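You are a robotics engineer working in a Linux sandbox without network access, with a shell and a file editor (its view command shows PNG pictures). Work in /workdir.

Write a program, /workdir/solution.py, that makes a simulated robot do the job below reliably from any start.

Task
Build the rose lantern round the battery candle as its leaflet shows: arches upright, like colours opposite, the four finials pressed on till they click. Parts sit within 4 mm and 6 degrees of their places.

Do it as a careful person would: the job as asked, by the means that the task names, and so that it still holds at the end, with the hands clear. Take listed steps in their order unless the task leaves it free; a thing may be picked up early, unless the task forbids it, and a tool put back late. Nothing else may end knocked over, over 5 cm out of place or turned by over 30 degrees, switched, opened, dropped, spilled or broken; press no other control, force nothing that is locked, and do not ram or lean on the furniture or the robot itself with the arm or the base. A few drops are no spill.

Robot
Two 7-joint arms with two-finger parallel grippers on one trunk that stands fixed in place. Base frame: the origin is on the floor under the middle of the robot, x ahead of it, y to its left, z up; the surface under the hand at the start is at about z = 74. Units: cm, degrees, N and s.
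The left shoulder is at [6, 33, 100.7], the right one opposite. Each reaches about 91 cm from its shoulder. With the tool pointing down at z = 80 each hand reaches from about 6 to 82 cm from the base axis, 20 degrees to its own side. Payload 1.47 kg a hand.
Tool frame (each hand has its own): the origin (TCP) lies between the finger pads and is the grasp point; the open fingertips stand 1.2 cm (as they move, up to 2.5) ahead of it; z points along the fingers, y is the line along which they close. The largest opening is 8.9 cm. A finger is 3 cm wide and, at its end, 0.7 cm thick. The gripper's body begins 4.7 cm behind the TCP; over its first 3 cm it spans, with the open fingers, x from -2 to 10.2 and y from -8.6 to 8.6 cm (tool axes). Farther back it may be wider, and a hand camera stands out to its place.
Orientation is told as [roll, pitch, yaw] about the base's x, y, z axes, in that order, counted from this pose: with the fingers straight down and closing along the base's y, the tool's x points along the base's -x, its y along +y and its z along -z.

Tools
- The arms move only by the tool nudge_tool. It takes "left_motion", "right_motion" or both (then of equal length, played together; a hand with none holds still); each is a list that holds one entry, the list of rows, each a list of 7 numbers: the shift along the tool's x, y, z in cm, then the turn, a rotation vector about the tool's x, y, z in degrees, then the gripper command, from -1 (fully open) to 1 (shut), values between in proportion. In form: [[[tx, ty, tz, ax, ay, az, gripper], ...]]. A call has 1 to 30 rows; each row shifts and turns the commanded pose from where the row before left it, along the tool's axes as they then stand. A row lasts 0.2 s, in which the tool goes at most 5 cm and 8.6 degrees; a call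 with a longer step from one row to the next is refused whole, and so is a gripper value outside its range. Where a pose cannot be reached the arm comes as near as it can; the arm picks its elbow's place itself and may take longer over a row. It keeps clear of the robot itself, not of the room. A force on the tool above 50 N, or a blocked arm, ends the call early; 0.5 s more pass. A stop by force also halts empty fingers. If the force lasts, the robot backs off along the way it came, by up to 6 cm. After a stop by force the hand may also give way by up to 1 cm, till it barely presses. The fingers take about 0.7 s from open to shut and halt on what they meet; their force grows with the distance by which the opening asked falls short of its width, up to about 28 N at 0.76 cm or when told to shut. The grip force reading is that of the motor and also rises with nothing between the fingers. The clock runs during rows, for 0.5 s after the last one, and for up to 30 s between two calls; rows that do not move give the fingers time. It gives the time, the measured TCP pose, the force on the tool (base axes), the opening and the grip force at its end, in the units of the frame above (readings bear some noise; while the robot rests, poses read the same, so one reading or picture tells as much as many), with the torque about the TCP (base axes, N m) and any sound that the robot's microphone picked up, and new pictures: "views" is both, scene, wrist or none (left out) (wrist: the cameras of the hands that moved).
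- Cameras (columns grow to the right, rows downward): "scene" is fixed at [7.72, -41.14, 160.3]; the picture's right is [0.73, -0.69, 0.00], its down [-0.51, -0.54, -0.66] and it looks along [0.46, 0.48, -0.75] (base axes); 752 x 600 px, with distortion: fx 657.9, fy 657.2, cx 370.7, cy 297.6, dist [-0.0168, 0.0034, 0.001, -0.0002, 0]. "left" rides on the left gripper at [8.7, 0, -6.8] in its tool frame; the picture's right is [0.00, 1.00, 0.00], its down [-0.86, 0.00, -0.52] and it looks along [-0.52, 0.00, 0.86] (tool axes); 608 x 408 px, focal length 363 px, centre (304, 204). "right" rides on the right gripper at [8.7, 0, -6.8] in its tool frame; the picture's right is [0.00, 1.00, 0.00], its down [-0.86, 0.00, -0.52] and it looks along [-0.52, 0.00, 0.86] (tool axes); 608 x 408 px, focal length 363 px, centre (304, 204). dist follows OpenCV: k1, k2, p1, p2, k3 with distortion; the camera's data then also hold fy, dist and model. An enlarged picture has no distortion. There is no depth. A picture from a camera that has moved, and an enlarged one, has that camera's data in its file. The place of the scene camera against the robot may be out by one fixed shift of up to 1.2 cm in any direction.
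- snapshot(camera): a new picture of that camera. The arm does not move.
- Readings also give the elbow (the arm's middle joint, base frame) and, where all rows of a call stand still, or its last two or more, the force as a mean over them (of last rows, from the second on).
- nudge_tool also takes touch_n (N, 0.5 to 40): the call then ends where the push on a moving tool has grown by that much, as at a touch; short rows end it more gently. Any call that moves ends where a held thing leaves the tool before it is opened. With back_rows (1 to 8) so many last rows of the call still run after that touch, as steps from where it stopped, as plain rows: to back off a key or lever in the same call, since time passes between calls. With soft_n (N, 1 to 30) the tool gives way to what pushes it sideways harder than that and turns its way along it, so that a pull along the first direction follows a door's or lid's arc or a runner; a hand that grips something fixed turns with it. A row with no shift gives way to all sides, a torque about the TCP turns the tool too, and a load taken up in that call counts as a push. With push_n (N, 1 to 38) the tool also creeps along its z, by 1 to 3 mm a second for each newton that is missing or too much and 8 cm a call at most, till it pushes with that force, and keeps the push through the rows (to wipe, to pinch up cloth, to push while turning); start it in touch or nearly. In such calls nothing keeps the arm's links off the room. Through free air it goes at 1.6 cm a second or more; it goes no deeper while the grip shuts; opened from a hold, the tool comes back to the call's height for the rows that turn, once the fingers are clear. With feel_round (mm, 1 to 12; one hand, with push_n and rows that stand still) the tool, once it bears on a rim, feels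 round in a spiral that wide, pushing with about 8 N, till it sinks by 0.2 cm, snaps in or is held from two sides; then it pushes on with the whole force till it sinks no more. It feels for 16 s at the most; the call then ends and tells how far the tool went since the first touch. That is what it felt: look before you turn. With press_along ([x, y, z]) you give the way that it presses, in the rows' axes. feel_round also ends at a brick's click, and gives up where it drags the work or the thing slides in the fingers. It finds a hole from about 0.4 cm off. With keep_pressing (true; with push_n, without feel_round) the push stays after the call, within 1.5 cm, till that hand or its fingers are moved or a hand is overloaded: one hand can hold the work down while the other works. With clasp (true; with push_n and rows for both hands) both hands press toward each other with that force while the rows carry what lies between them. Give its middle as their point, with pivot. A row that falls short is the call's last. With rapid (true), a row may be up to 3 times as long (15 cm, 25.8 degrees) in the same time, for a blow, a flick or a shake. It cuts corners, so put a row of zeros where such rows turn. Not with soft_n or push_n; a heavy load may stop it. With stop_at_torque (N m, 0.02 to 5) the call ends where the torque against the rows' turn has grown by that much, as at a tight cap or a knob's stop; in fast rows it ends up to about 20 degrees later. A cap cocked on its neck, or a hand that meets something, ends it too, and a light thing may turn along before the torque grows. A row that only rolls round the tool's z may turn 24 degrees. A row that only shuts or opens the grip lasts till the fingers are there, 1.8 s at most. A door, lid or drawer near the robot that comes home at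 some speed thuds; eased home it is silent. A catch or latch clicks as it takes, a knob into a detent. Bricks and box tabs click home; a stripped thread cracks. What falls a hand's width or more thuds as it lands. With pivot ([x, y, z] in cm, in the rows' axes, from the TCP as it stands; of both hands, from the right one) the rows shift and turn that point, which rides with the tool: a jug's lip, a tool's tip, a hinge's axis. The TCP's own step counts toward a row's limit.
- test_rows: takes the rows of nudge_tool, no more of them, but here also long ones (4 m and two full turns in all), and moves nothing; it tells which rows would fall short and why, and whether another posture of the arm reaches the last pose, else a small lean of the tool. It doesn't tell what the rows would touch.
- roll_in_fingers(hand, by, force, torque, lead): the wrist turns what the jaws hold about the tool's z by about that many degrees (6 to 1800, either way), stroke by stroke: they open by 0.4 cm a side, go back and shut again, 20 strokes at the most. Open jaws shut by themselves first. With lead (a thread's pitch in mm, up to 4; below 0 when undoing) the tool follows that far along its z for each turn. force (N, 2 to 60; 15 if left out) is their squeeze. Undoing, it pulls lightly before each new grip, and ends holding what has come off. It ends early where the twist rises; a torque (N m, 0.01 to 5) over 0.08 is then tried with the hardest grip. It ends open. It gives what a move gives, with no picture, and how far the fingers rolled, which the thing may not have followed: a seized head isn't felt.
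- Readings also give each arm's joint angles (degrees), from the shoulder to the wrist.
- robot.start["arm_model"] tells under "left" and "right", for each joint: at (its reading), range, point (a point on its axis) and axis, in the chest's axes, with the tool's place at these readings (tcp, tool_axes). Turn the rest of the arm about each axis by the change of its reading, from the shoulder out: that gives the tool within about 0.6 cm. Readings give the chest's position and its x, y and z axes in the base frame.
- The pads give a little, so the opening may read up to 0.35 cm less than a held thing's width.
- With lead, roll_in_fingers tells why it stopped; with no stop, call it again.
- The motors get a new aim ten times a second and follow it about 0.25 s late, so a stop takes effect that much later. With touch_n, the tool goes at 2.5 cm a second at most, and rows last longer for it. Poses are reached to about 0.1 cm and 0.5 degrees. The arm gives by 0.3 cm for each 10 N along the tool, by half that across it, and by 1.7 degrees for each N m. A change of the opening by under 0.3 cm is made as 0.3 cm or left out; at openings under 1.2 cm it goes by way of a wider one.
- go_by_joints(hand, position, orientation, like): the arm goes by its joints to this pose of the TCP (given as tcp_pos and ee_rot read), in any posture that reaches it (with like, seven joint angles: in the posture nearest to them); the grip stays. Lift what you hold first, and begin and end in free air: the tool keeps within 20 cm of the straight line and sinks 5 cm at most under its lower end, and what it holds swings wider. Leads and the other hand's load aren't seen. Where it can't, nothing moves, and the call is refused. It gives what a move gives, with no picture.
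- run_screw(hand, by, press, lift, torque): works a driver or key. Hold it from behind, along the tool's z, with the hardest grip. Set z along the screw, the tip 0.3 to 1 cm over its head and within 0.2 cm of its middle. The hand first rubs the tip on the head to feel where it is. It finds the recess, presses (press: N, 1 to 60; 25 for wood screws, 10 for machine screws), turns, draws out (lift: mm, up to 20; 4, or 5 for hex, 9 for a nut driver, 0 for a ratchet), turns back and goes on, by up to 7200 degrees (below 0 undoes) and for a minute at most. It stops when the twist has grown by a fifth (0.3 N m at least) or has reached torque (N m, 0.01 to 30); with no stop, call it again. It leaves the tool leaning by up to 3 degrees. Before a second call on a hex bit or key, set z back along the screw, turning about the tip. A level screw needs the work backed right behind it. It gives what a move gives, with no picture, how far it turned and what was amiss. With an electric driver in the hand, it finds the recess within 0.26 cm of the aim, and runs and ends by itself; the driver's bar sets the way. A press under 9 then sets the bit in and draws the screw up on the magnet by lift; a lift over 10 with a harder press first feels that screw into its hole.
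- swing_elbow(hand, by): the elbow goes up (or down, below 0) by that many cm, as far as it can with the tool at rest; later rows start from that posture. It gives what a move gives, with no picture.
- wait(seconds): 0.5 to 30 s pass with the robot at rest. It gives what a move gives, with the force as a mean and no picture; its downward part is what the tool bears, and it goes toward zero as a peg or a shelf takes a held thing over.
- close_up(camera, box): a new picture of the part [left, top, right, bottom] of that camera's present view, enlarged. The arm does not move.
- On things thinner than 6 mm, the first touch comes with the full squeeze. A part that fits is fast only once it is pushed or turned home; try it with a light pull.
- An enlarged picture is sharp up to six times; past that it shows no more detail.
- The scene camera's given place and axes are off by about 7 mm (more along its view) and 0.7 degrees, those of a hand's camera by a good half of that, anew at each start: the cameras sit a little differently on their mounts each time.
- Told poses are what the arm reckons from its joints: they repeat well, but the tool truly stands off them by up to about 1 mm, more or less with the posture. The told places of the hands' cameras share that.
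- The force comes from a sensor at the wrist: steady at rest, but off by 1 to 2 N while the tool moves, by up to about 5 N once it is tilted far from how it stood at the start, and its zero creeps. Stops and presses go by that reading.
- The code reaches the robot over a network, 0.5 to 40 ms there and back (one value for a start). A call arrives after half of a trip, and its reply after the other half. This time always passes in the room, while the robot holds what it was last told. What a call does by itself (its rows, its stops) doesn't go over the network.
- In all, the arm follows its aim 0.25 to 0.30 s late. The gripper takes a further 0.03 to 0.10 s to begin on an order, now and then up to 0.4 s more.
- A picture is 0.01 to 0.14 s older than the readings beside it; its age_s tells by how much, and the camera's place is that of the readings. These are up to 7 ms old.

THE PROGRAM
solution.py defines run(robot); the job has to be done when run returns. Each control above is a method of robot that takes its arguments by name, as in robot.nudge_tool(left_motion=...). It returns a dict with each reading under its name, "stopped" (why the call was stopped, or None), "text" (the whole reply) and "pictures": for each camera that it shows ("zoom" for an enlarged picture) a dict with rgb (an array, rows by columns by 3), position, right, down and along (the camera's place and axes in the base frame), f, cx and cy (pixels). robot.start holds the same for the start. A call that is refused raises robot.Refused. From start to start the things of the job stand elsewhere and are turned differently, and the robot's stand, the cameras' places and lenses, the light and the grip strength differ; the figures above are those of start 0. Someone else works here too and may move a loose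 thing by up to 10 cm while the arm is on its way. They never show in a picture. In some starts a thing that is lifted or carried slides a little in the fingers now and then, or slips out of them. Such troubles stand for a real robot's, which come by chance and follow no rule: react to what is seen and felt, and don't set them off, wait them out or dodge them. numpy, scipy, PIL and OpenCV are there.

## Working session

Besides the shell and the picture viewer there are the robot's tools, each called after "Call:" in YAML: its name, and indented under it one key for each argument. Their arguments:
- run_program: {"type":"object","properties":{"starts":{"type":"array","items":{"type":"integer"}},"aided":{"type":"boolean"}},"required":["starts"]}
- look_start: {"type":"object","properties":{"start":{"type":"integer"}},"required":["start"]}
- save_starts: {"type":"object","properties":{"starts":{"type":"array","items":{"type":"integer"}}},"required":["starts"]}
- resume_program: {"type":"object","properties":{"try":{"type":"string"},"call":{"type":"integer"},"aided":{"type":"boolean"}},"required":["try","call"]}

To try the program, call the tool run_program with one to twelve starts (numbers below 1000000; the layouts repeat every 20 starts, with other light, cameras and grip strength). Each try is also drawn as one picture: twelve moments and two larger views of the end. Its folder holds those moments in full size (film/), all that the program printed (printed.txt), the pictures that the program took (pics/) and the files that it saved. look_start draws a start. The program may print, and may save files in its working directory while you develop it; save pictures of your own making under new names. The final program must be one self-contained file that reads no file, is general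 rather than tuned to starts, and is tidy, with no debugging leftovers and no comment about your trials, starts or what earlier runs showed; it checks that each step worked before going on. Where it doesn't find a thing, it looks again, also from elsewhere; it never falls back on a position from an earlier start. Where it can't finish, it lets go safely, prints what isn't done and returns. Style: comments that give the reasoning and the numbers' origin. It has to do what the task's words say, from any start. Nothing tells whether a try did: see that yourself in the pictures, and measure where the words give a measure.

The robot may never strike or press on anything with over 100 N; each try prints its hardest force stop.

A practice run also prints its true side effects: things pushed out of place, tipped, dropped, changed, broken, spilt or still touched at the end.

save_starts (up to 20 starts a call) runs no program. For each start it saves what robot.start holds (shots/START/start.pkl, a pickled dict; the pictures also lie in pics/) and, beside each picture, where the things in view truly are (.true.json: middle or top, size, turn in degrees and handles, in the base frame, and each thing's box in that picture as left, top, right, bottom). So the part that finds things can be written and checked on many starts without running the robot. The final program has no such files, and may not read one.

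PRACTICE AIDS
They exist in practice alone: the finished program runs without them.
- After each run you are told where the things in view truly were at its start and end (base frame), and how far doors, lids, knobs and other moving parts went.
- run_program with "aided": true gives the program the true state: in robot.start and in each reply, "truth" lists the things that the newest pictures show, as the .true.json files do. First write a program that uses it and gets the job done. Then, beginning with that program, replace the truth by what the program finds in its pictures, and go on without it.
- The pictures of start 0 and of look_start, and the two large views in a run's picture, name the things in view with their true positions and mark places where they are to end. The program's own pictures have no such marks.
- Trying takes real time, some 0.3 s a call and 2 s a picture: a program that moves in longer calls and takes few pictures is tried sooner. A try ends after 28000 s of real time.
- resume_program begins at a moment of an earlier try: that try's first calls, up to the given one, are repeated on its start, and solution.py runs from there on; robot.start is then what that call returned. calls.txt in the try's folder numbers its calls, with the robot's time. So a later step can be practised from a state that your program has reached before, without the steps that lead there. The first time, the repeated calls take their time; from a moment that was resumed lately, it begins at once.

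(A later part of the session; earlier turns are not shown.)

```bash
cd /workdir && cat src/g_job.py
```

```text
# ---------------------------------------------------------------- the job

SHOULDER = POST_SHOULDER - SOCKET_DEEP    # the crown's seat, over the plinth's top
SIDES = [turn(Z, a) for a in (0, 90, 180, 270)]
PLACES = {CANDLE: [Pose(-RECESS_DEEP * Z)],
          POST: [Pose(corner - SOCKET_DEEP * Z) for corner in CORNERS],
          RED: [Pose(R @ (4.5 * Y), R) for R in SIDES],
          GREEN: [Pose(R @ (4.5 * Y), R) for R in SIDES],
          CROWN: [Pose(SHOULDER * Z)],
          FINIAL: [Pose(corner + (SHOULDER + CROWN_THICK) * Z) for corner in CORNERS]}
PIN = POST_LONG - POST_SHOULDER
# How far over its seat a part meets the opening that it has to find.
MOUTH = {CANDLE: RECESS_DEEP, POST: SOCKET_DEEP, RED: SHOULDER, GREEN: SHOULDER, CROWN: PIN, FINIAL: PIN - CROWN_THICK}


class Builder(Cell):
    """Takes the parts and sets them in."""

    def open_places(self, shape):
        taken = [slot.p for part, slot in self.mounted.items() if part.shape is shape or {part.shape, shape} == {*PANELS}]
        places = [slot for slot in PLACES[shape] if all(flat_distance(slot.p, p) > 1 for p in taken)]
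        if shape is RED and taken:    # like colours opposite
            places = [slot for slot in places if flat_distance(slot.p, -taken[0]) < 1]
        return places

    def seats(self, shape):
        return [pose for slot in self.open_places(shape) for pose in alike(shape, slot)]

    @staticmethod
    def hover(shape):
        return MOUTH[shape] + (PIN + 0.4 if shape in PANELS else 0.9)

    def choose(self, parts, grips, targets, rise, extra=0.0):
        """The easiest hand, part and grip with which one of the targets can be served: (cost, hand, part, pose, grip)."""
        options = [(np.inf, None, None, None, None)]
        for hand, grip in itertools.product(self.hands, grips):
            here = []
            for part in parts:
                poses = alike(part.shape, part.pose)
                cost = effort(hand, [pose @ grip.pose for pose in poses], grip.balls, 5, self.obstacles(part))
                here.append((cost.min(), part, poses[cost.argmin()]))
            cost, part, pose = min(here, key=lambda entry: entry[0])
            if np.isfinite(cost):
                there = effort(hand, [t @ grip.pose for t in targets], grip.balls, rise, self.obstacles(part)) + extra
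                options.append((cost + there.min() + grip.cost, hand, part, pose, grip))
        return min(options, key=lambda entry: entry[0])

    def resting(self, part):
        """A part at rest stands or lies level on what is under it; only a panel leans, by 2 degrees, in its slot."""
        floor = self.floor_at(part.middle)
        if part.shape is CROWN and part.pose.p[2] > (floor + TABLE + RAIL_TOP) / 2:
            floor = TABLE + RAIL_TOP
        if not stands(part.pose):
            part.pose = lying(part.shape, upright(np.r_[part.middle[:2], floor], heading(part.pose.R[:, 2])))
            return Freedom([part], [0.3, 0.3, 0.03], [0.1, 0.4, 5], upright(part.middle, heading(part.pose.R[:, 2])))
        top = part.pose.at(2 * part.pose.inverse().at(part.middle))
        part.pose = upright(np.r_[top[:2], floor], part.pose.yaw)
        yaw = 0.01 if part.shape in (CANDLE, FINIAL) else 5
        return Freedom([part], [0.3, 0.3, 0.03], [2 if part.shape in PANELS else 0.3, 0.3, yaw],
                       Pose(top, part.pose.R), (TABLE + RACK_TOP) * (part.shape in RACKED))

    def pick(self, hand, part, pose, grip):
        """Looks once more from just short of the part, takes it and lifts it."""
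        part.pose = pose
        hand.other.rest()
        hand.grip(grip.opening)
        back = max(finger_tip(grip.opening) - grip.pose.inverse().at(part.shape.corners())[:, 2].min() + 1.3, 4)
        for _ in range(3):
            before = part.pose @ grip.pose
            hand.travel(backed_off(before, back))
            share = fit([hand.look(part.corners())], [self.resting(part)], self.standing())[part]
            if share < 0.5:
                raise Trouble(f"the {part.name} isn't where it was seen")
            tool = part.pose @ grip.pose
            if np.linalg.norm(tool.p - before.p) < 0.5 and angle_of(tool.R.T @ before.R) < 6:
                break
        if hand.follow(between(hand.aim, backed_off(tool, back - 1), 0.4)
                       + between(backed_off(tool, back - 1), tool, 0.4), touch_n=7):
            hand.go(backed_off(tool, back))
            raise Trouble(f"the fingers met something on their way to the {part.name}")
        hand.grip(0)
        if not max(grip.width - 0.4, 0.08) < hand.opening < grip.width + 0.3:
            hand.grip(grip.opening)
            hand.go(backed_off(tool, back))
            raise Trouble(f"the fingers didn't get the {part.name}")
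        self.loose.remove(part)
        hand.load, hand.hold, hand.held = part, grip.pose.inverse(), grip
        if hand.shift(2.6 * Z, 0.5, touch_n=12):
            raise Trouble(f"the {part.name} is caught on something")

    @staticmethod
    def in_hand(hand, play):
        """The pads fix a part across them; along them it may have slid or turned."""
        hand.load.pose = hand.pose @ hand.hold
        roll = 1.0 if hand.load.shape in (CROWN, CANDLE, FINIAL) else 0.3
        along = 0.3 * play + 0.15 * (hand.load.shape in PANELS)    # a panel was only seen edge-on before the grip
        return Freedom([hand.load], [along, 0.04, 0.3 * play], [roll, 4 * play, 0.4], hand.pose @ Pose(Z))

    def observe(self, hand, points):
        """Brings the other hand's camera to where it sees the held part from the side."""
        other, across, target = hand.other, hand.pose.R[:, 1], points.mean(0)
        best = 1.0 if hand.load.shape in RACKED else 0.7    # the fingers hide a small part from straight across
        tools, costs = [], []
        for bearing, slope, away in itertools.product(range(0, 360, 15), (38, 50, 60), (25, 32, 40)):
            R = tool_axes(bearing + 180, slope - 69)    # the target shows 10 degrees above the picture's middle
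            eye = target + away * turn(Z, bearing) @ turn(Y, -slope) @ X
            facing = abs(turn(Z, bearing)[:, 0] @ across)
            if facing > 0.4:
                tools.append(Pose(eye - R @ CAMERA_AT, R))
                costs.append(4 * abs(best - facing) + slope / 30 + away / 15)
        cost = effort(other, tools, other.balls() + [0, 0, 0, 1.6], 1, self.obstacles()) + costs
        cost[other.gap_to_other(tools, other.arm.solve(tools)[0]) < 6] = np.inf
        with contextlib.suppress(NoWay):
            other.travel_to_best(tools, cost)
            return True
        return False

    def measure(self, hand, views):
        """Fits the held part and the lantern together. It counts as having slid only if that fits clearly better."""
        part, start, fits = hand.load, self.plinth.pose, []
        for play in (0.2, 1):
            self.plinth.pose = start
            for view in views:
                view.slack[:] = 0
            lantern = self.lantern_freedom()
            shares = fit(views, [lantern, self.in_hand(hand, play)], self.loose, slack=[0.04, 0.15][:len(views)])
            fits.append((shares[lantern], shares[part], play, part.pose, self.plinth.pose))
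            if shares[part] > 0.85:
                break
        built, held, _, pose, plinth = max(fits, key=lambda entry: entry[0] + entry[1] - 0.1 * entry[2])
        if built < 0.45:
            raise Trouble("the lantern isn't where it was seen")
        if held < 0.3:
            raise Trouble(f"the {part.name} can't be made out in the fingers")
        hand.hold, self.plinth.pose = hand.pose.inverse() @ pose, plinth

    def line_up(self, hand, seat, watched):
        """Measures the held part against the lantern in the same pictures and corrects, till they agree."""
        part, shape = hand.load, hand.load.shape
        mouth = np.vstack([CORNERS * 1.25, CORNERS * 1.25 + PIN * Z]) + (seat.p[2] + MOUTH[shape]) * Z
        for i in range(4):
            part.pose = hand.pose @ hand.hold
            points = np.vstack([part.corners(), self.plinth.pose.at(mouth)])
            if watched and i == 0:
                watched = self.observe(hand, points)
            self.measure(hand, [h.look(points) for h in (hand, hand.other)[:1 + watched]])
            goal = self.plinth.pose @ seat @ hand.hold.inverse()
            over = goal.moved(self.hover(shape) * Z)
            if np.linalg.norm(over.p - hand.pose.p) < 0.3 and angle_of(over.R.T @ hand.pose.R) < 1:
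                break
            hand.go(over, 0.5)
        return goal

    def lower(self, hand, goal, mouth):
        """Lowers the part till it touches, slowly where it may; gives its height over the seat."""
        hand.go(goal.moved((mouth + 0.5) * Z), 0.3)
        trace(hand, goal)
        for height, step in ((max(mouth - 0.5, 0.3), 0.07), (0.3, 0.3), (-0.6, 0.06)):
            if hand.go(goal.moved(height * Z), step, touch_n=7):
                break
        trace(hand, goal)
        return hand.pose.p[2] - goal.p[2]

    def release(self, hand):
        part, grip = hand.load, hand.held
        part.pose, hand.load = hand.pose @ hand.hold, None
        hand.grip(grip.opening)
        back = max(finger_tip(grip.opening) - hand.hold.at(part.shape.corners())[:, 2].min() + 1.3, 4)
        hand.go(backed_off(hand.aim, back), 1.0)
        return part

    def press_home(self, hand, goal):
        """Pushes the finial straight down, harder each time, till it clicks."""
        clicked = False
        for force in (28, 33, 38):
            reply = self.note(self.robot.nudge_tool(**hand.rows([hand.aim] * 8), push_n=force,
                                                    press_along=(-hand.aim.R[2]).tolist()))
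            trace(hand, goal)
            hand.aim = hand.pose
            clicked = "snap" in str(reply.get("heard")) or "click" in str(reply.get("heard"))
            if clicked:
                break
        return clicked

    def mount(self, hand):
        shape = hand.load.shape
        seats = self.seats(shape)
        tools = [self.plinth.pose @ seat @ hand.hold.inverse() for seat in seats]
        hand.other.rest()
        seat = seats[hand.travel_to_best([tool.moved(self.hover(shape) * Z) for tool in tools],
                                         effort(hand, tools, hand.held.balls, self.hover(shape), self.obstacles()))]
        for attempt in range(3):
            goal = self.line_up(hand, seat, shape in (*PANELS, CROWN) or attempt > 0)
            if self.lower(hand, goal, MOUTH[shape]) < (0.7 if shape is FINIAL else 0.3):
                break
            hand.go(goal.moved(self.hover(shape) * Z), 0.5)
        else:
            raise Trouble(f"the {hand.load.name} doesn't go in")
        if shape is FINIAL:
            self.press_home(hand, goal)
        part = self.release(hand)
        lantern = self.lantern_freedom()
        part.pose = self.plinth.pose @ seat
        share = fit([hand.look(np.vstack([self.plinth.corners(), part.corners()]))],
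                    [lantern, Freedom([part], [0.1, 0.1, 0.1], [1, 1, 1.5])], self.loose)[part]
        off = (self.plinth.pose @ seat).inverse() @ part.pose
        self.mounted[part] = seat
        print('   mounted', part.name, 'share %.2f' % share, off.p.round(2), np.degrees(to_rotvec(off.R)).round(1))

    def free_spots(self):
        """Bare places on the table before the robot, the roomiest first, well apart."""
        room = ndimage.distance_transform_edt(self.bare > 0.6) * CELL
        near = (np.abs(GROUND[..., 0] - 46) < 10) & (np.abs(GROUND[..., 1]) < 34) & (room > 3.5)
        spots = GROUND[near][::5] + TABLE * Z
        room = np.minimum(room[near][::5], clearance(np.c_[spots + Z, 0 * spots[:, :1]][:, None], self.obstacles()[2:]))
        room = np.minimum(room, 9) - flat_distance(spots, [46, 0, 0]) / 15
        chosen = []
        while len(chosen) < 6 and len(room) and room.max() > 2:
            chosen.append(spots[room.argmax()])
            room[flat_distance(spots, chosen[-1]) < 7] = 0
        return chosen

    def set_down(self, hand, targets, extra=0.0):
        """Puts the held part on the easiest of these places."""
        tools = [target @ hand.hold.inverse() for target in targets]
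        cost = effort(hand, tools, hand.held.balls, 3, self.obstacles()) + extra
        goal = tools[hand.travel_to_best([tool.moved(3 * Z) for tool in tools], cost)]
        hand.go(goal.moved(0.8 * Z), 0.5)
        hand.go(goal.moved(-0.4 * Z), 0.06, touch_n=3)
        trace(hand, goal)
        self.loose.append(self.release(hand))

    def look_at(self, points):
        """A close picture of these points, by the hand that gets there more easily."""
        spot, away = points.mean(0), 5 + np.linalg.norm(points - points.mean(0), axis=1).max()
        turns = list(itertools.product(range(0, 360, 30), (0, 15, 30, 45), (0, 7)))
        tools = [Pose(spot - (away + more) * R[:, 2] - 1.5 * R[:, 0], R)
                 for yaw, tilt, more in turns for R in [tool_axes(yaw, tilt)]]
        wish = np.array([abs(tilt - 20) / 30 + more / 5 for _, tilt, more in turns])
        wish += [5 * hidden(tool.at(CAMERA_AT), points, [box for part in self.lantern() for box in part.boxes()]).mean()
                 for tool in tools]
        costs = {hand: effort(hand, tools, hand_balls(FULL_OPEN) + [0, 0, 0, 1.5], 0, self.obstacles()) + wish
                 for hand in self.hands if not hand.load}
        hand = min(costs, key=lambda hand: costs[hand].min())
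        hand.other.rest()
        hand.grip(FULL_OPEN)
        hand.travel_to_best(tools, costs[hand])
        return hand.look(points)

    def examine(self, part):
        """A close look at a finial, to see whether it stands or which way it lies."""
        spot = part.middle
        view = self.look_at(spot + circle(3))
        pose = finial_pose(view, spot, self.floor_at(spot))
        if pose is None:
            raise Trouble("a finial isn't where it was seen")
        part.pose = pose
        if fit([view], [self.resting(part)], self.standing(), reach=0.3)[part] < 0.5:
            raise Trouble("a finial can't be made out")

    def stand_up(self, part):
        """Stands a lying finial on the table; first lays it down elsewhere if the hand can't get at it from its tip."""
        for _ in range(3):
            self.examine(part)
            if stands(part.pose):
                return
            spots = self.free_spots()
            targets, extra = [upright(p, yaw) for p in spots for yaw in range(0, 360, 30)], 0.0
            cost, hand, *how = self.choose([part], RAISING_GRIPS[FINIAL], targets, 3)
            if cost > 6:
                targets = [lying(FINIAL, target) for target in targets]
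                grip = RAISING_GRIPS[FINIAL][0]
                extra = np.min([effort(h, [t @ grip.pose for t in targets], grip.balls, 5, self.obstacles(part))
                                for h in self.hands], 0)
                cost, hand, *how = self.choose([part], CARRYING_GRIPS[FINIAL], targets, 3, extra)
            if not hand:
                raise Trouble("a finial can't be reached")
            self.pick(hand, *how)
            self.set_down(hand, targets, extra)
        self.examine(part)

    def add(self, shape):
        hand = next((hand for hand in self.hands if hand.load), None)
        if not hand:
            parts = [part for part in self.loose if part.shape is shape]
            if not parts:
                raise Trouble(f"no {NAMES[shape]} is to be seen")
            if shape is FINIAL:
                parts = [min(parts, key=lambda part: part.pose.p[0])]
                self.stand_up(parts[0])
            cost, hand, *how = self.choose(parts, STANDING_GRIPS[shape],
                                           [self.plinth.pose @ seat for seat in self.seats(shape)], self.hover(shape))
            if not hand:
                raise Trouble(f"no {NAMES[shape]} can be reached")
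            self.pick(hand, *how)
        self.mount(hand)

    def get_clear(self):
        """Takes a hand that stands among things straight up, where that is free, and then out of the way."""
        for hand in sorted(self.hands, key=lambda hand: hand.sign * hand.aim.p[1]):
            if hand.aim.p[2] < 100:
                hand.follow(between(hand.aim, hand.aim.at_height(min(hand.aim.p[2] + 12, 100)), 0.5), touch_n=15)
        for hand in sorted(self.hands, key=lambda hand: -hand.sign * hand.aim.p[1]):
            hand.rest()

    def prepare(self, round_):
        if round_:
            self.get_clear()
        else:
            self.begin()
        views = self.look_round(round_)
        self.find_plinth(views)
        self.find_loose(views)
        for hand in self.hands:
            if not hand.calibrated:
                self.calibrate(hand)
                self.find_loose(views)
        self.bare = level_map(views, "teal", [TABLE])

    def to_do(self):
        return [shape for shape, count in KIT.items() for _ in range(count - sum(p.shape is shape for p in self.mounted))]

    def build(self):
        for round_ in range(4):
            try:
                self.prepare(round_)
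                while self.to_do():
                    for left in (3, 2, 1, 0):
                        try:
                            self.add(self.to_do()[0])
                            break
                        except NoWay:
                            if not left:
                                raise
                    for hand in self.hands:
                        hand.shunned = []
                for hand in self.hands:
                    hand.rest()
                return
            except Trouble as trouble:
                print(f"Looking again: {trouble}.")
        print("Not done:", ", ".join(NAMES[shape] for shape in self.to_do()))


def run(robot):
    Builder(robot).build()
```

```bash
cd /workdir && cat src/c_shapes.py && sed -n 1,200p src/d_vision.py
```

```text
# ---------------------------------------------------------------- the parts

class Shape:
    """A kind of part: the edges and turned profiles that show in pictures, and the boxes that it fills."""

    def __init__(self, colour, grip, turns):
        self.colour, self.grip = colour, grip       # grip: its width between the fingers
        self.turns = np.arange(0, 360, turns)       # turns about its z that leave it alike
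        self.lines, self.brims, self.lathes, self.boxes, self.solid = np.zeros((0, 6)), [], [], [], []

    def line(self, a, b, step=0.4, faces=None):
        """With the normals of its two faces, a line counts only where it is part of the outline."""
        way = np.subtract(b, a, dtype=float)
        length = np.linalg.norm(way)
        u = np.linspace(0.1, length - 0.1, max(2, int(length / step) + 1))[:, None]    # corners are left out
        line = np.hstack([a + u * unit(way), 0 * u + unit(way)])
        if faces:
            self.brims.append((line, faces))
        else:
            self.lines = np.vstack([self.lines, line])

    def square(self, middle, half, step=0.4):
        corners = middle + CORNERS * half / 4.5
        for a, b in zip(corners, np.roll(corners, 1, 0)):
            self.line(a, b, step)

    def ring(self, middle, radius, count):
        a = np.arange(count) * 2 * np.pi / count
        out = np.c_[np.cos(a), np.sin(a), 0 * a]
        self.lines = np.vstack([self.lines, np.hstack([middle + radius * out, np.cross(Z, out)])])

    def box(self, low, high, solid=True):
        """Only solid boxes hide things; the others merely bound something round."""
        self.boxes.append((Pose(np.add(low, high) / 2), np.subtract(high, low) / 2))
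        if solid:
            self.solid.append(self.boxes[-1])

    def edges(self, eye):
        """Points and directions [n, 6] of the edges and outlines as seen from there (own frame)."""
        found = [self.lines] + [line for line, (n, m) in self.brims
                                if ((eye - line[0, :3]) @ n > 0) != ((eye - line[0, :3]) @ m > 0)]
        a = np.arange(40) * 2 * np.pi / 40
        round_ = np.c_[np.cos(a), np.sin(a), 0 * a]
        for profile in self.lathes:    # (radius, height) from the bottom up
            normals = unit(np.diff(profile, axis=0)[:, ::-1] * [1, -1])
            for p, q, n in zip(profile, profile[1:], normals):
                # A cone's outline lies where its normal is square to the line of sight.
                sight = eye - p[1] * Z
                c = (n[0] * p[0] - n[1] * sight[2]) / (n[0] * np.hypot(*sight[:2]) + 1e-9)
                count = int(np.linalg.norm(q - p) / 0.14)
                for side in (-1, 1) if abs(c) < 1 and count else ():
                    out = turn(Z, heading(sight) + side * np.degrees(np.arccos(c)))[:, 0]
                    r, z = (p + (q - p) * (np.arange(count)[:, None] + 0.5) / count).T
                    way = unit((q - p)[0] * out + (q - p)[1] * Z)
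                    found.append(np.hstack([np.outer(r, out) + np.outer(z, Z), np.tile(way, (count, 1))]))
            for p, n, m in zip(profile[1:], normals, normals[1:]):
                # A convex rim is an outline where one of its faces turns away; a sharp one shows anyway.
                points = p[0] * round_ + p[1] * Z
                facing = [((k[0] * round_ + k[1] * Z) * (eye - points)).sum(1) > 0 for k in (n, m)]
                shown = facing[0] | facing[1] if n @ m < 0.3 else facing[0] ^ facing[1]
                if n[0] * m[1] > n[1] * m[0]:
                    found.append(np.hstack([points, np.cross(Z, round_)])[shown])
        return np.vstack(found)

    def corners(self):
        signs = np.array(list(itertools.product((-1, 1), repeat=3)))
        return np.vstack([pose.at(signs * half) for pose, half in self.boxes])

    def balls_at(self, pose):
        balls = []
        for box, half in self.boxes:
            radius = min(half.min(), 0.9)
            spans = [np.linspace(radius - h, h - radius, int(np.ceil((h - radius) / 0.6)) + 1) for h in half]
            balls += [[*(pose @ box).at(p), radius] for p in itertools.product(*spans)]
        return np.array(balls)


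def make_shapes():
    """Origins lie in the middle of the underside (the plinth's in its top), z up, y along the grip."""
    plinth = Shape("dark", 13, 90)
    plinth.box([-6.5, -6.5, -PLINTH_HIGH], [6.5, 6.5, 0])
    plinth.square(0 * Z, 6.5)
    plinth.square(-PLINTH_HIGH * Z, 6.5, 0.8)
    plinth.ring(0 * Z, 2.01, 24)

    crown = Shape("dark", CROWN_BAR, 90)
    for z in (0, CROWN_THICK):
        crown.square(z * Z, 6, 0.4 if z else 0.8)
        crown.square(z * Z, 6 - CROWN_BAR, 0.4 if z else 0.8)
    for s in (-1, 1):
        middle = s * (6 - CROWN_BAR / 2)
        crown.box([middle - CROWN_BAR / 2, -6, 0], [middle + CROWN_BAR / 2, 6, CROWN_THICK])
        crown.box([-6, middle - CROWN_BAR / 2, 0], [6, middle + CROWN_BAR / 2, CROWN_THICK])
    for corner in CORNERS:
        plinth.square(corner, 0.835, 0.3)
        crown.ring(corner + CROWN_THICK * Z, 0.38, 12)

    post, h = Shape("wood", POST_WIDE, 90), POST_WIDE / 2
    post.box([-h, -h, 0], [h, h, POST_SHOULDER])
    post.box([-0.32, -0.32, POST_SHOULDER], [0.32, 0.32, POST_LONG], solid=False)
    post.square(0.08 * Z, h, 0.15)
    post.lathes.append(np.array([(0.32, POST_SHOULDER), (0.32, POST_LONG - 0.4), (0.11, POST_LONG), (0, POST_LONG)]))
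    for R in (turn(Z, a) for a in post.turns):
        post.line(R @ [h, h, 0.1], R @ [h, h, POST_SHOULDER], 0.5)
        for s in (-1, 1):    # the groove's lips, and the shoulder beside them
            post.line(R @ [h, s * 0.18, POST_FOOT], R @ [h, s * 0.18, POST_SHOULDER], 1.0)
            post.line(R @ [h, s * 0.18, POST_SHOULDER], R @ [h, s * h, POST_SHOULDER], 0.2)

    panels, w, t = [Shape("red", PANEL_THICK, 180), Shape("green", PANEL_THICK, 180)], PANEL_WIDE / 2, PANEL_THICK / 2
    for panel in panels:
        panel.box([-w, -t, 0], [w, t, PANEL_HIGH])
        corners = np.array([[-w, 0, 0], [w, 0, 0], [w, 0, PANEL_HIGH], [-w, 0, PANEL_HIGH]])
        for (a, b), face in itertools.product(zip(corners, np.roll(corners, 1, 0)), (Y, -Y)):
            panel.line(a + t * face, b + t * face, 0.3, (face, np.cross(unit(b - a), Y)))

    candle, r = Shape("wax", CANDLE_WIDE, 30), CANDLE_WIDE / 2
    candle.box([-r, -r, 0], [r, r, CANDLE_BODY], solid=False)
    candle.box([-0.4, -0.4, CANDLE_BODY], [0.4, 0.4, CANDLE_HIGH])    # the flame
    candle.solid += [(upright(CANDLE_BODY / 2 * Z, a), np.array([0.9 * r, 0.38 * r, CANDLE_BODY / 2]))
                     for a in range(0, 180, 45)]
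    candle.lathes.append(np.array([(0, 0), (r - 0.1, 0), (r, 0.1), (r, CANDLE_BODY - 0.1), (r - 0.1, CANDLE_BODY),
                                   (0, CANDLE_BODY)]))
    candle.ring(CANDLE_BODY * Z, 1.6, 28)

    finial, r = Shape("brass", FINIAL_WIDE, 30), FINIAL_WIDE / 2
    finial.box([-r, -r, 0], [r, r, FINIAL_LONG], solid=False)
    finial.solid.append((Pose(Z), np.array([0.5, 0.5, 1.0])))
    finial.lathes.append(np.array([(0, 0), (0.75, 0), (r, 0.1), (r, 1.1), (0.7, 1.4), (r, 1.8), (0.6, 2.3),
                                   (0, FINIAL_LONG)]))
    return plinth, candle, post, *panels, crown, finial


PLINTH, CANDLE, POST, RED, GREEN, CROWN, FINIAL = make_shapes()
PANELS, RACKED = (RED, GREEN), (POST, RED, GREEN)
NAMES = {PLINTH: "plinth", CANDLE: "candle", POST: "post", RED: "red panel", GREEN: "green panel", CROWN: "crown",
         FINIAL: "finial"}


class Part:
    """One part and where it is believed to be."""

    def __init__(self, shape, pose):
        self.shape, self.pose, self.name = shape, pose, NAMES[shape]

    def boxes(self, solid=False):
        return [(self.pose @ box, half) for box, half in (self.shape.solid if solid else self.shape.boxes)]

    def corners(self):
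        return self.pose.at(self.shape.corners())

    @property
    def middle(self):
        return self.corners().mean(0)


# ---------------------------------------------------------------- seeing

def hidden(eye, points, boxes):
    """Whether a box lies between the eye and each point. Boxes shrink a hair so as not to hide their own faces."""
    result = np.zeros(len(points), bool)
    for pose, half in boxes:
        start, way = (eye - pose.p) @ pose.R, (points - eye) @ pose.R + 1e-9
        a, b = (0.02 - half - start) / way, (half - 0.02 - start) / way
        enter, leave = np.minimum(a, b).max(1), np.maximum(a, b).min(1)
        result |= (enter < leave) & (enter < 1) & (leave > 0)
    return result


class View:
    """A picture of a hand's camera."""

    def __init__(self, picture, hand, hands):
        u, _, v = np.linalg.svd(np.stack([picture["right"], picture["down"], picture["along"]], 1))
        self.told, self.hand = Pose(picture["position"], u @ v), hand
        self.f, self.centre = picture["f"], np.array([picture["cx"], picture["cy"]]) - 0.5
        self.rgb = picture["rgb"].astype(np.float32)
        self.size = np.array(self.rgb.shape[1::-1])
        self.slack = np.zeros(6)    # what the arm stands off its reading in this posture
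        self.hands = [(h.pose @ box, half) for h in hands for box, half in hand_boxes(h.opening, h is not hand)]
        self.masks = {}

    @property
    def camera(self):
        off = self.hand.mount + self.slack
        return self.told @ Pose(off[:3], from_rotvec(off[3:]))

    def pixels(self, points):
        seen = self.camera.inverse().at(points)
        return self.centre + self.f * seen[..., :2] / np.maximum(seen[..., 2:], 0.1)

    def on_level(self, pixels, z):
        """Where the rays of these pixels meet that height."""
        camera, flat = self.camera, (np.asarray(pixels) - self.centre) / self.f
        rays = np.concatenate([flat, np.ones_like(flat[..., :1])], -1) @ camera.R.T
        return camera.p + rays * (z - camera.p[2]) / np.minimum(rays[..., 2:], -0.01)

    def shows(self, points, boxes=()):
        uv = self.pixels(points)
        return (uv > 3).all(1) & (uv < self.size - 4).all(1) & ~hidden(self.camera.p, points, [*self.hands, *boxes])

    def mask(self, colour):
        """1 where the picture has that colour. Bounds lie midway between the kit's measured hues and saturations."""
        if not self.masks:
            balanced = cv2.GaussianBlur(self.rgb, (0, 0), 0.8) * self.hand.balance.astype(np.float32)
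            hue, sat, value = cv2.split(cv2.cvtColor(balanced, cv2.COLOR_RGB2HSV))
            r, g, b = cv2.split(balanced / np.maximum(value, 1)[..., None])
            hue = wrap(hue)
            grid = np.stack(np.meshgrid(*(np.arange(2, n, 4) for n in self.size)), -1)
            free = ~hidden(self.camera.p, self.on_level(grid, TABLE).reshape(-1, 3), self.hands)
            free = cv2.erode(free.reshape(grid.shape[:2]).astype(np.uint8), np.ones((3, 3)))
            self.masks = {name: mask.astype(np.float32) for name, mask in dict(
                free=cv2.resize(free, tuple(self.size), interpolation=cv2.INTER_NEAREST),
                teal=(r - b < -0.05) & (g - b > -0.07) & (sat < 0.22) & (value > 85),
                dark=(value < 102) & (sat < 0.25),
                pale=(value > 112) & (sat < 0.24) & (r - b > -0.04) & (r - g < 0.11),
                wax=(value > 55) & (sat < 0.26) & (r - b > -0.01) & (r - g < 0.16),    # pale, but also in shade
                white=(value > 115) & (sat < 0.24) & (r - b > -0.02) & (r - g < 0.11),
                pink=(np.abs(hue + 12) < 18) & (sat > 0.13) & (sat < 0.42) & (value > 70),
                wood=(np.abs(hue - 35) < 12) & (sat > 0.22) & (sat < 0.62) & (value > 40),
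                gold=(np.abs(hue - 43) < 9) & (sat > 0.47) & (value > 45),
                brass=(np.abs(hue - 42) < 16) & (sat > 0.12) & (value > 30),    # gold, but also in glare and shade
                red=(np.abs(hue + 9) < 14) & (sat > 0.45),
                green=(np.abs(hue - 150) < 22) & (sat > 0.27) & (value < 130)).items()}
        return self.masks[colour]


def sample(image, pixels):
    return cv2.remap(image, pixels.astype(np.float32), None, cv2.INTER_LINEAR)


class Freedom:
    """Parts that move as one in a fit, by about so many cm and degrees along and about a frame's axes."""

    def __init__(self, parts, shift, swing, frame=None, above=0.0):
        self.parts, self.frame = parts, frame or parts[0].pose
        self.above = above    # edges under this height may be hidden in the rack
        self.sigma = np.r_[shift, np.radians(swing)]
        self.moved = np.zeros(6)

    def move(self, by):
        frame = self.frame @ Pose(by[:3], from_rotvec(by[3:]))
        for part in self.parts:
            part.pose = frame @ self.frame.inverse() @ part.pose
        self.frame, self.moved = frame, self.moved + by


class Edges:
    """A part's edges in one view: the contrast along short lines across them, and how poses would shift them."""
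    STEPS = np.arange(-24, 25)
    SPAN = 18    # steps that make up the reach

    def __init__(self, view, part, freedom, boxes, reach):
        camera, frame = view.camera, freedom.frame
        edges = part.shape.edges(part.pose.inverse().at(camera.p))
        points, ways = part.pose.at(edges[:, :3]), edges[:, 3:] @ part.pose.R.T
        shown = view.shows(points, boxes) & (points[:, 2] > freedom.above) \
            & (np.abs((unit(points - camera.p) * ways).sum(1)) < 0.99)
        points, ways, self.part, self.count = points[shown], ways[shown], part, shown.sum()
        if not self.count:
            return
        self.at, seen = view.pixels(points), camera.inverse().at(points)
        along = unit(view.pixels(points + 0.01 * ways) - self.at)
        self.across = along[:, ::-1] * [1, -1]
        self.scale = view.f / np.median(seen[:, 2])    # pixels per cm
        self.step = max(reach * self.scale, 2.2) / self.SPAN
        lines = self.at[:, None] + self.step * self.STEPS[:, None] * self.across[:, None]
        image = cv2.GaussianBlur(view.rgb, (0, 0), max(0.6 * self.step, 0.4))
        profile = np.mean([sample(image, lines + k * max(self.step, 1) * along[:, None]) for k in range(-2, 3)], 0)
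        width = max(0.6 / self.step, 1.0)
        slope = ndimage.gaussian_filter1d(profile, width, axis=1, order=1, mode="nearest")
        self.contrast = np.linalg.norm(slope, axis=2) * width * 2.5    # about the height of a sharp step
        # An edge counts only with the part's colour beside it, and a faint one nearly as much as a strong one.
        own = ndimage.maximum_filter1d(sample(view.mask(part.shape.colour), lines + 0), 2 * int(3 * width) + 1)
        self.merit = (0.25 + 0.75 * own) * self.contrast / (self.contrast + 10)
        self.merit *= ((lines > 1) & (lines < view.size - 2)).all(2)
        pull = np.c_[self.across, -(self.across * seen[:, :2]).sum(1) / seen[:, 2]] * view.f / seen[:, 2:]
        self.by_camera = -np.c_[pull, np.cross(seen, pull)]
        pull = pull @ camera.R.T @ frame.R
        self.by_part = np.c_[pull, np.cross(frame.inverse().at(points), pull)]

    def score(self, moves, of_camera):
        shifts = moves @ (self.by_camera if of_camera else self.by_part).T
        k = np.clip(np.rint(shifts / self.step), self.STEPS[0], self.STEPS[-1]).astype(int)
        return self.merit[np.arange(self.count), k - self.STEPS[0]].sum(1)

    def nearest(self):
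        """How many pixels each edge lies off the model, and that edge's merit."""
        c, rows = self.contrast, np.arange(self.count)
        peaks = self.merit[:, 1:-1] * (c[:, 1:-1] >= c[:, :-2]) * (c[:, 1:-1] > c[:, 2:])
        k = (peaks * np.exp(-(self.STEPS[1:-1] / self.SPAN) ** 2)).argmax(1) + 1
        a, b, d = c[rows, k - 1], c[rows, k], c[rows, k + 1]
        fine = np.clip(0.5 * (a - d) / np.minimum(a - 2 * b + d, -1e-6), -1, 1)
        return (self.STEPS[k] + fine) * self.step, peaks[rows, k - 1]


def search(edges, so_far, sigma, breadth, of_camera=False):
    """The small move that lays the most of these edges on the pictures': random tries, ever closer round the best."""
    chance, best, spread = np.random.default_rng(0), np.zeros(6), sigma * breadth
    for _ in range(5 if edges else 0):
        moves = np.vstack([best, best + spread * chance.standard_normal((700, 6))])
        merit = sum(e.score(moves, of_camera) for e in edges) / sum(e.count for e in edges)
        best = moves[(merit - 0.004 * (((so_far + moves) / sigma) ** 2).sum(1)).argmax()]
        spread = spread * 0.55
    return best


def fit(views, freedoms, others=(), reach=0.8, slack=0.03, calibrate=False):
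    """Moves the parts till their edges lie on those in the pictures; gives the share of edges found, by part and freedom.

    A search within the reach (cm) finds the right edges, then robust least squares settles on them.
    slack is how far each camera may stand off its reading; with calibrate its mount is fitted too.
    """
    parts = [part for freedom in freedoms for part in freedom.parts]
    slack = np.outer(np.broadcast_to(slack, len(views)), [1, 1, 1, 1 / 35, 1 / 35, 1 / 35])    # 35 cm: a usual lever

    def measure(chosen, within, seen=views):
        boxes = [box for part in {*parts, *others} for box in part.boxes(solid=True)]
        found = [(i, j, Edges(view, part, freedom, boxes, within)) for i, view in enumerate(seen)
                 for j, freedom in enumerate(chosen) for part in freedom.parts]
        return [entry for entry in found if entry[2].count]

    # A view with much slack is first laid onto what the others show.
    firm = [view for view, play in zip(views, slack) if play[0] < 0.1]
    for seen, within in [(firm, reach)] * (len(firm) < len(views)) + [(views, reach), (views, reach / 2.5)]:
        for freedom in freedoms:
            edges = [entry[2] for entry in measure([freedom], within, seen)]
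            freedom.move(search(edges, freedom.moved, freedom.sigma, within / reach))
        for view, play in zip(views, slack):
            if view not in firm:
                edges = [entry[2] for entry in measure(freedoms, within, [view])]
                view.slack += search(edges, view.slack, play, within / reach, of_camera=True)

    mount = [0.4] * 3 + [0.008] * 3 if calibrate else [1e-6] * 6    # the mount's stated error
    sigma = np.concatenate([*(freedom.sigma for freedom in freedoms), *slack, mount])
    for within in (0.3, 0.2, 0.12, 0.07) if calibrate else (0.14, 0.08, 0.06):
        entries = measure(freedoms, within)
        if not entries:
            return dict.fromkeys((*parts, *freedoms), 0.0)
        rows = []
        for i, j, e in entries:
            J = np.zeros((e.count, len(sigma) // 6, 6))
            J[:, j], J[:, len(freedoms) + i], J[:, -1] = e.by_part, e.by_camera, e.by_camera
            off, merit = e.nearest()
            merit = merit * min(np.sqrt(40 / e.count), 1)    # the points of one part err together
            rows.append(np.c_[J.reshape(e.count, -1), off, merit, np.full(e.count, e.step * e.SPAN)])
        rows = np.vstack(rows)
        J, (off, merit, span) = rows[:, :-3], rows[:, -3:].T
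        so_far = np.concatenate([f.moved for f in freedoms] + [v.slack for v in views] + [views[0].hand.mount * calibrate])
        change = np.zeros(len(sigma))
        for tolerance in (0.8, 0.5, 0.35, 0.25):
            weight = (merit / (0.2 * span) / (1 + ((off - J @ change) / (tolerance * span)) ** 2)) ** 2 / 2
            change = np.linalg.solve(J.T @ (J * weight[:, None]) + np.diag(sigma ** -2.0),
                                     J.T @ (weight * off) - so_far / sigma ** 2)
```

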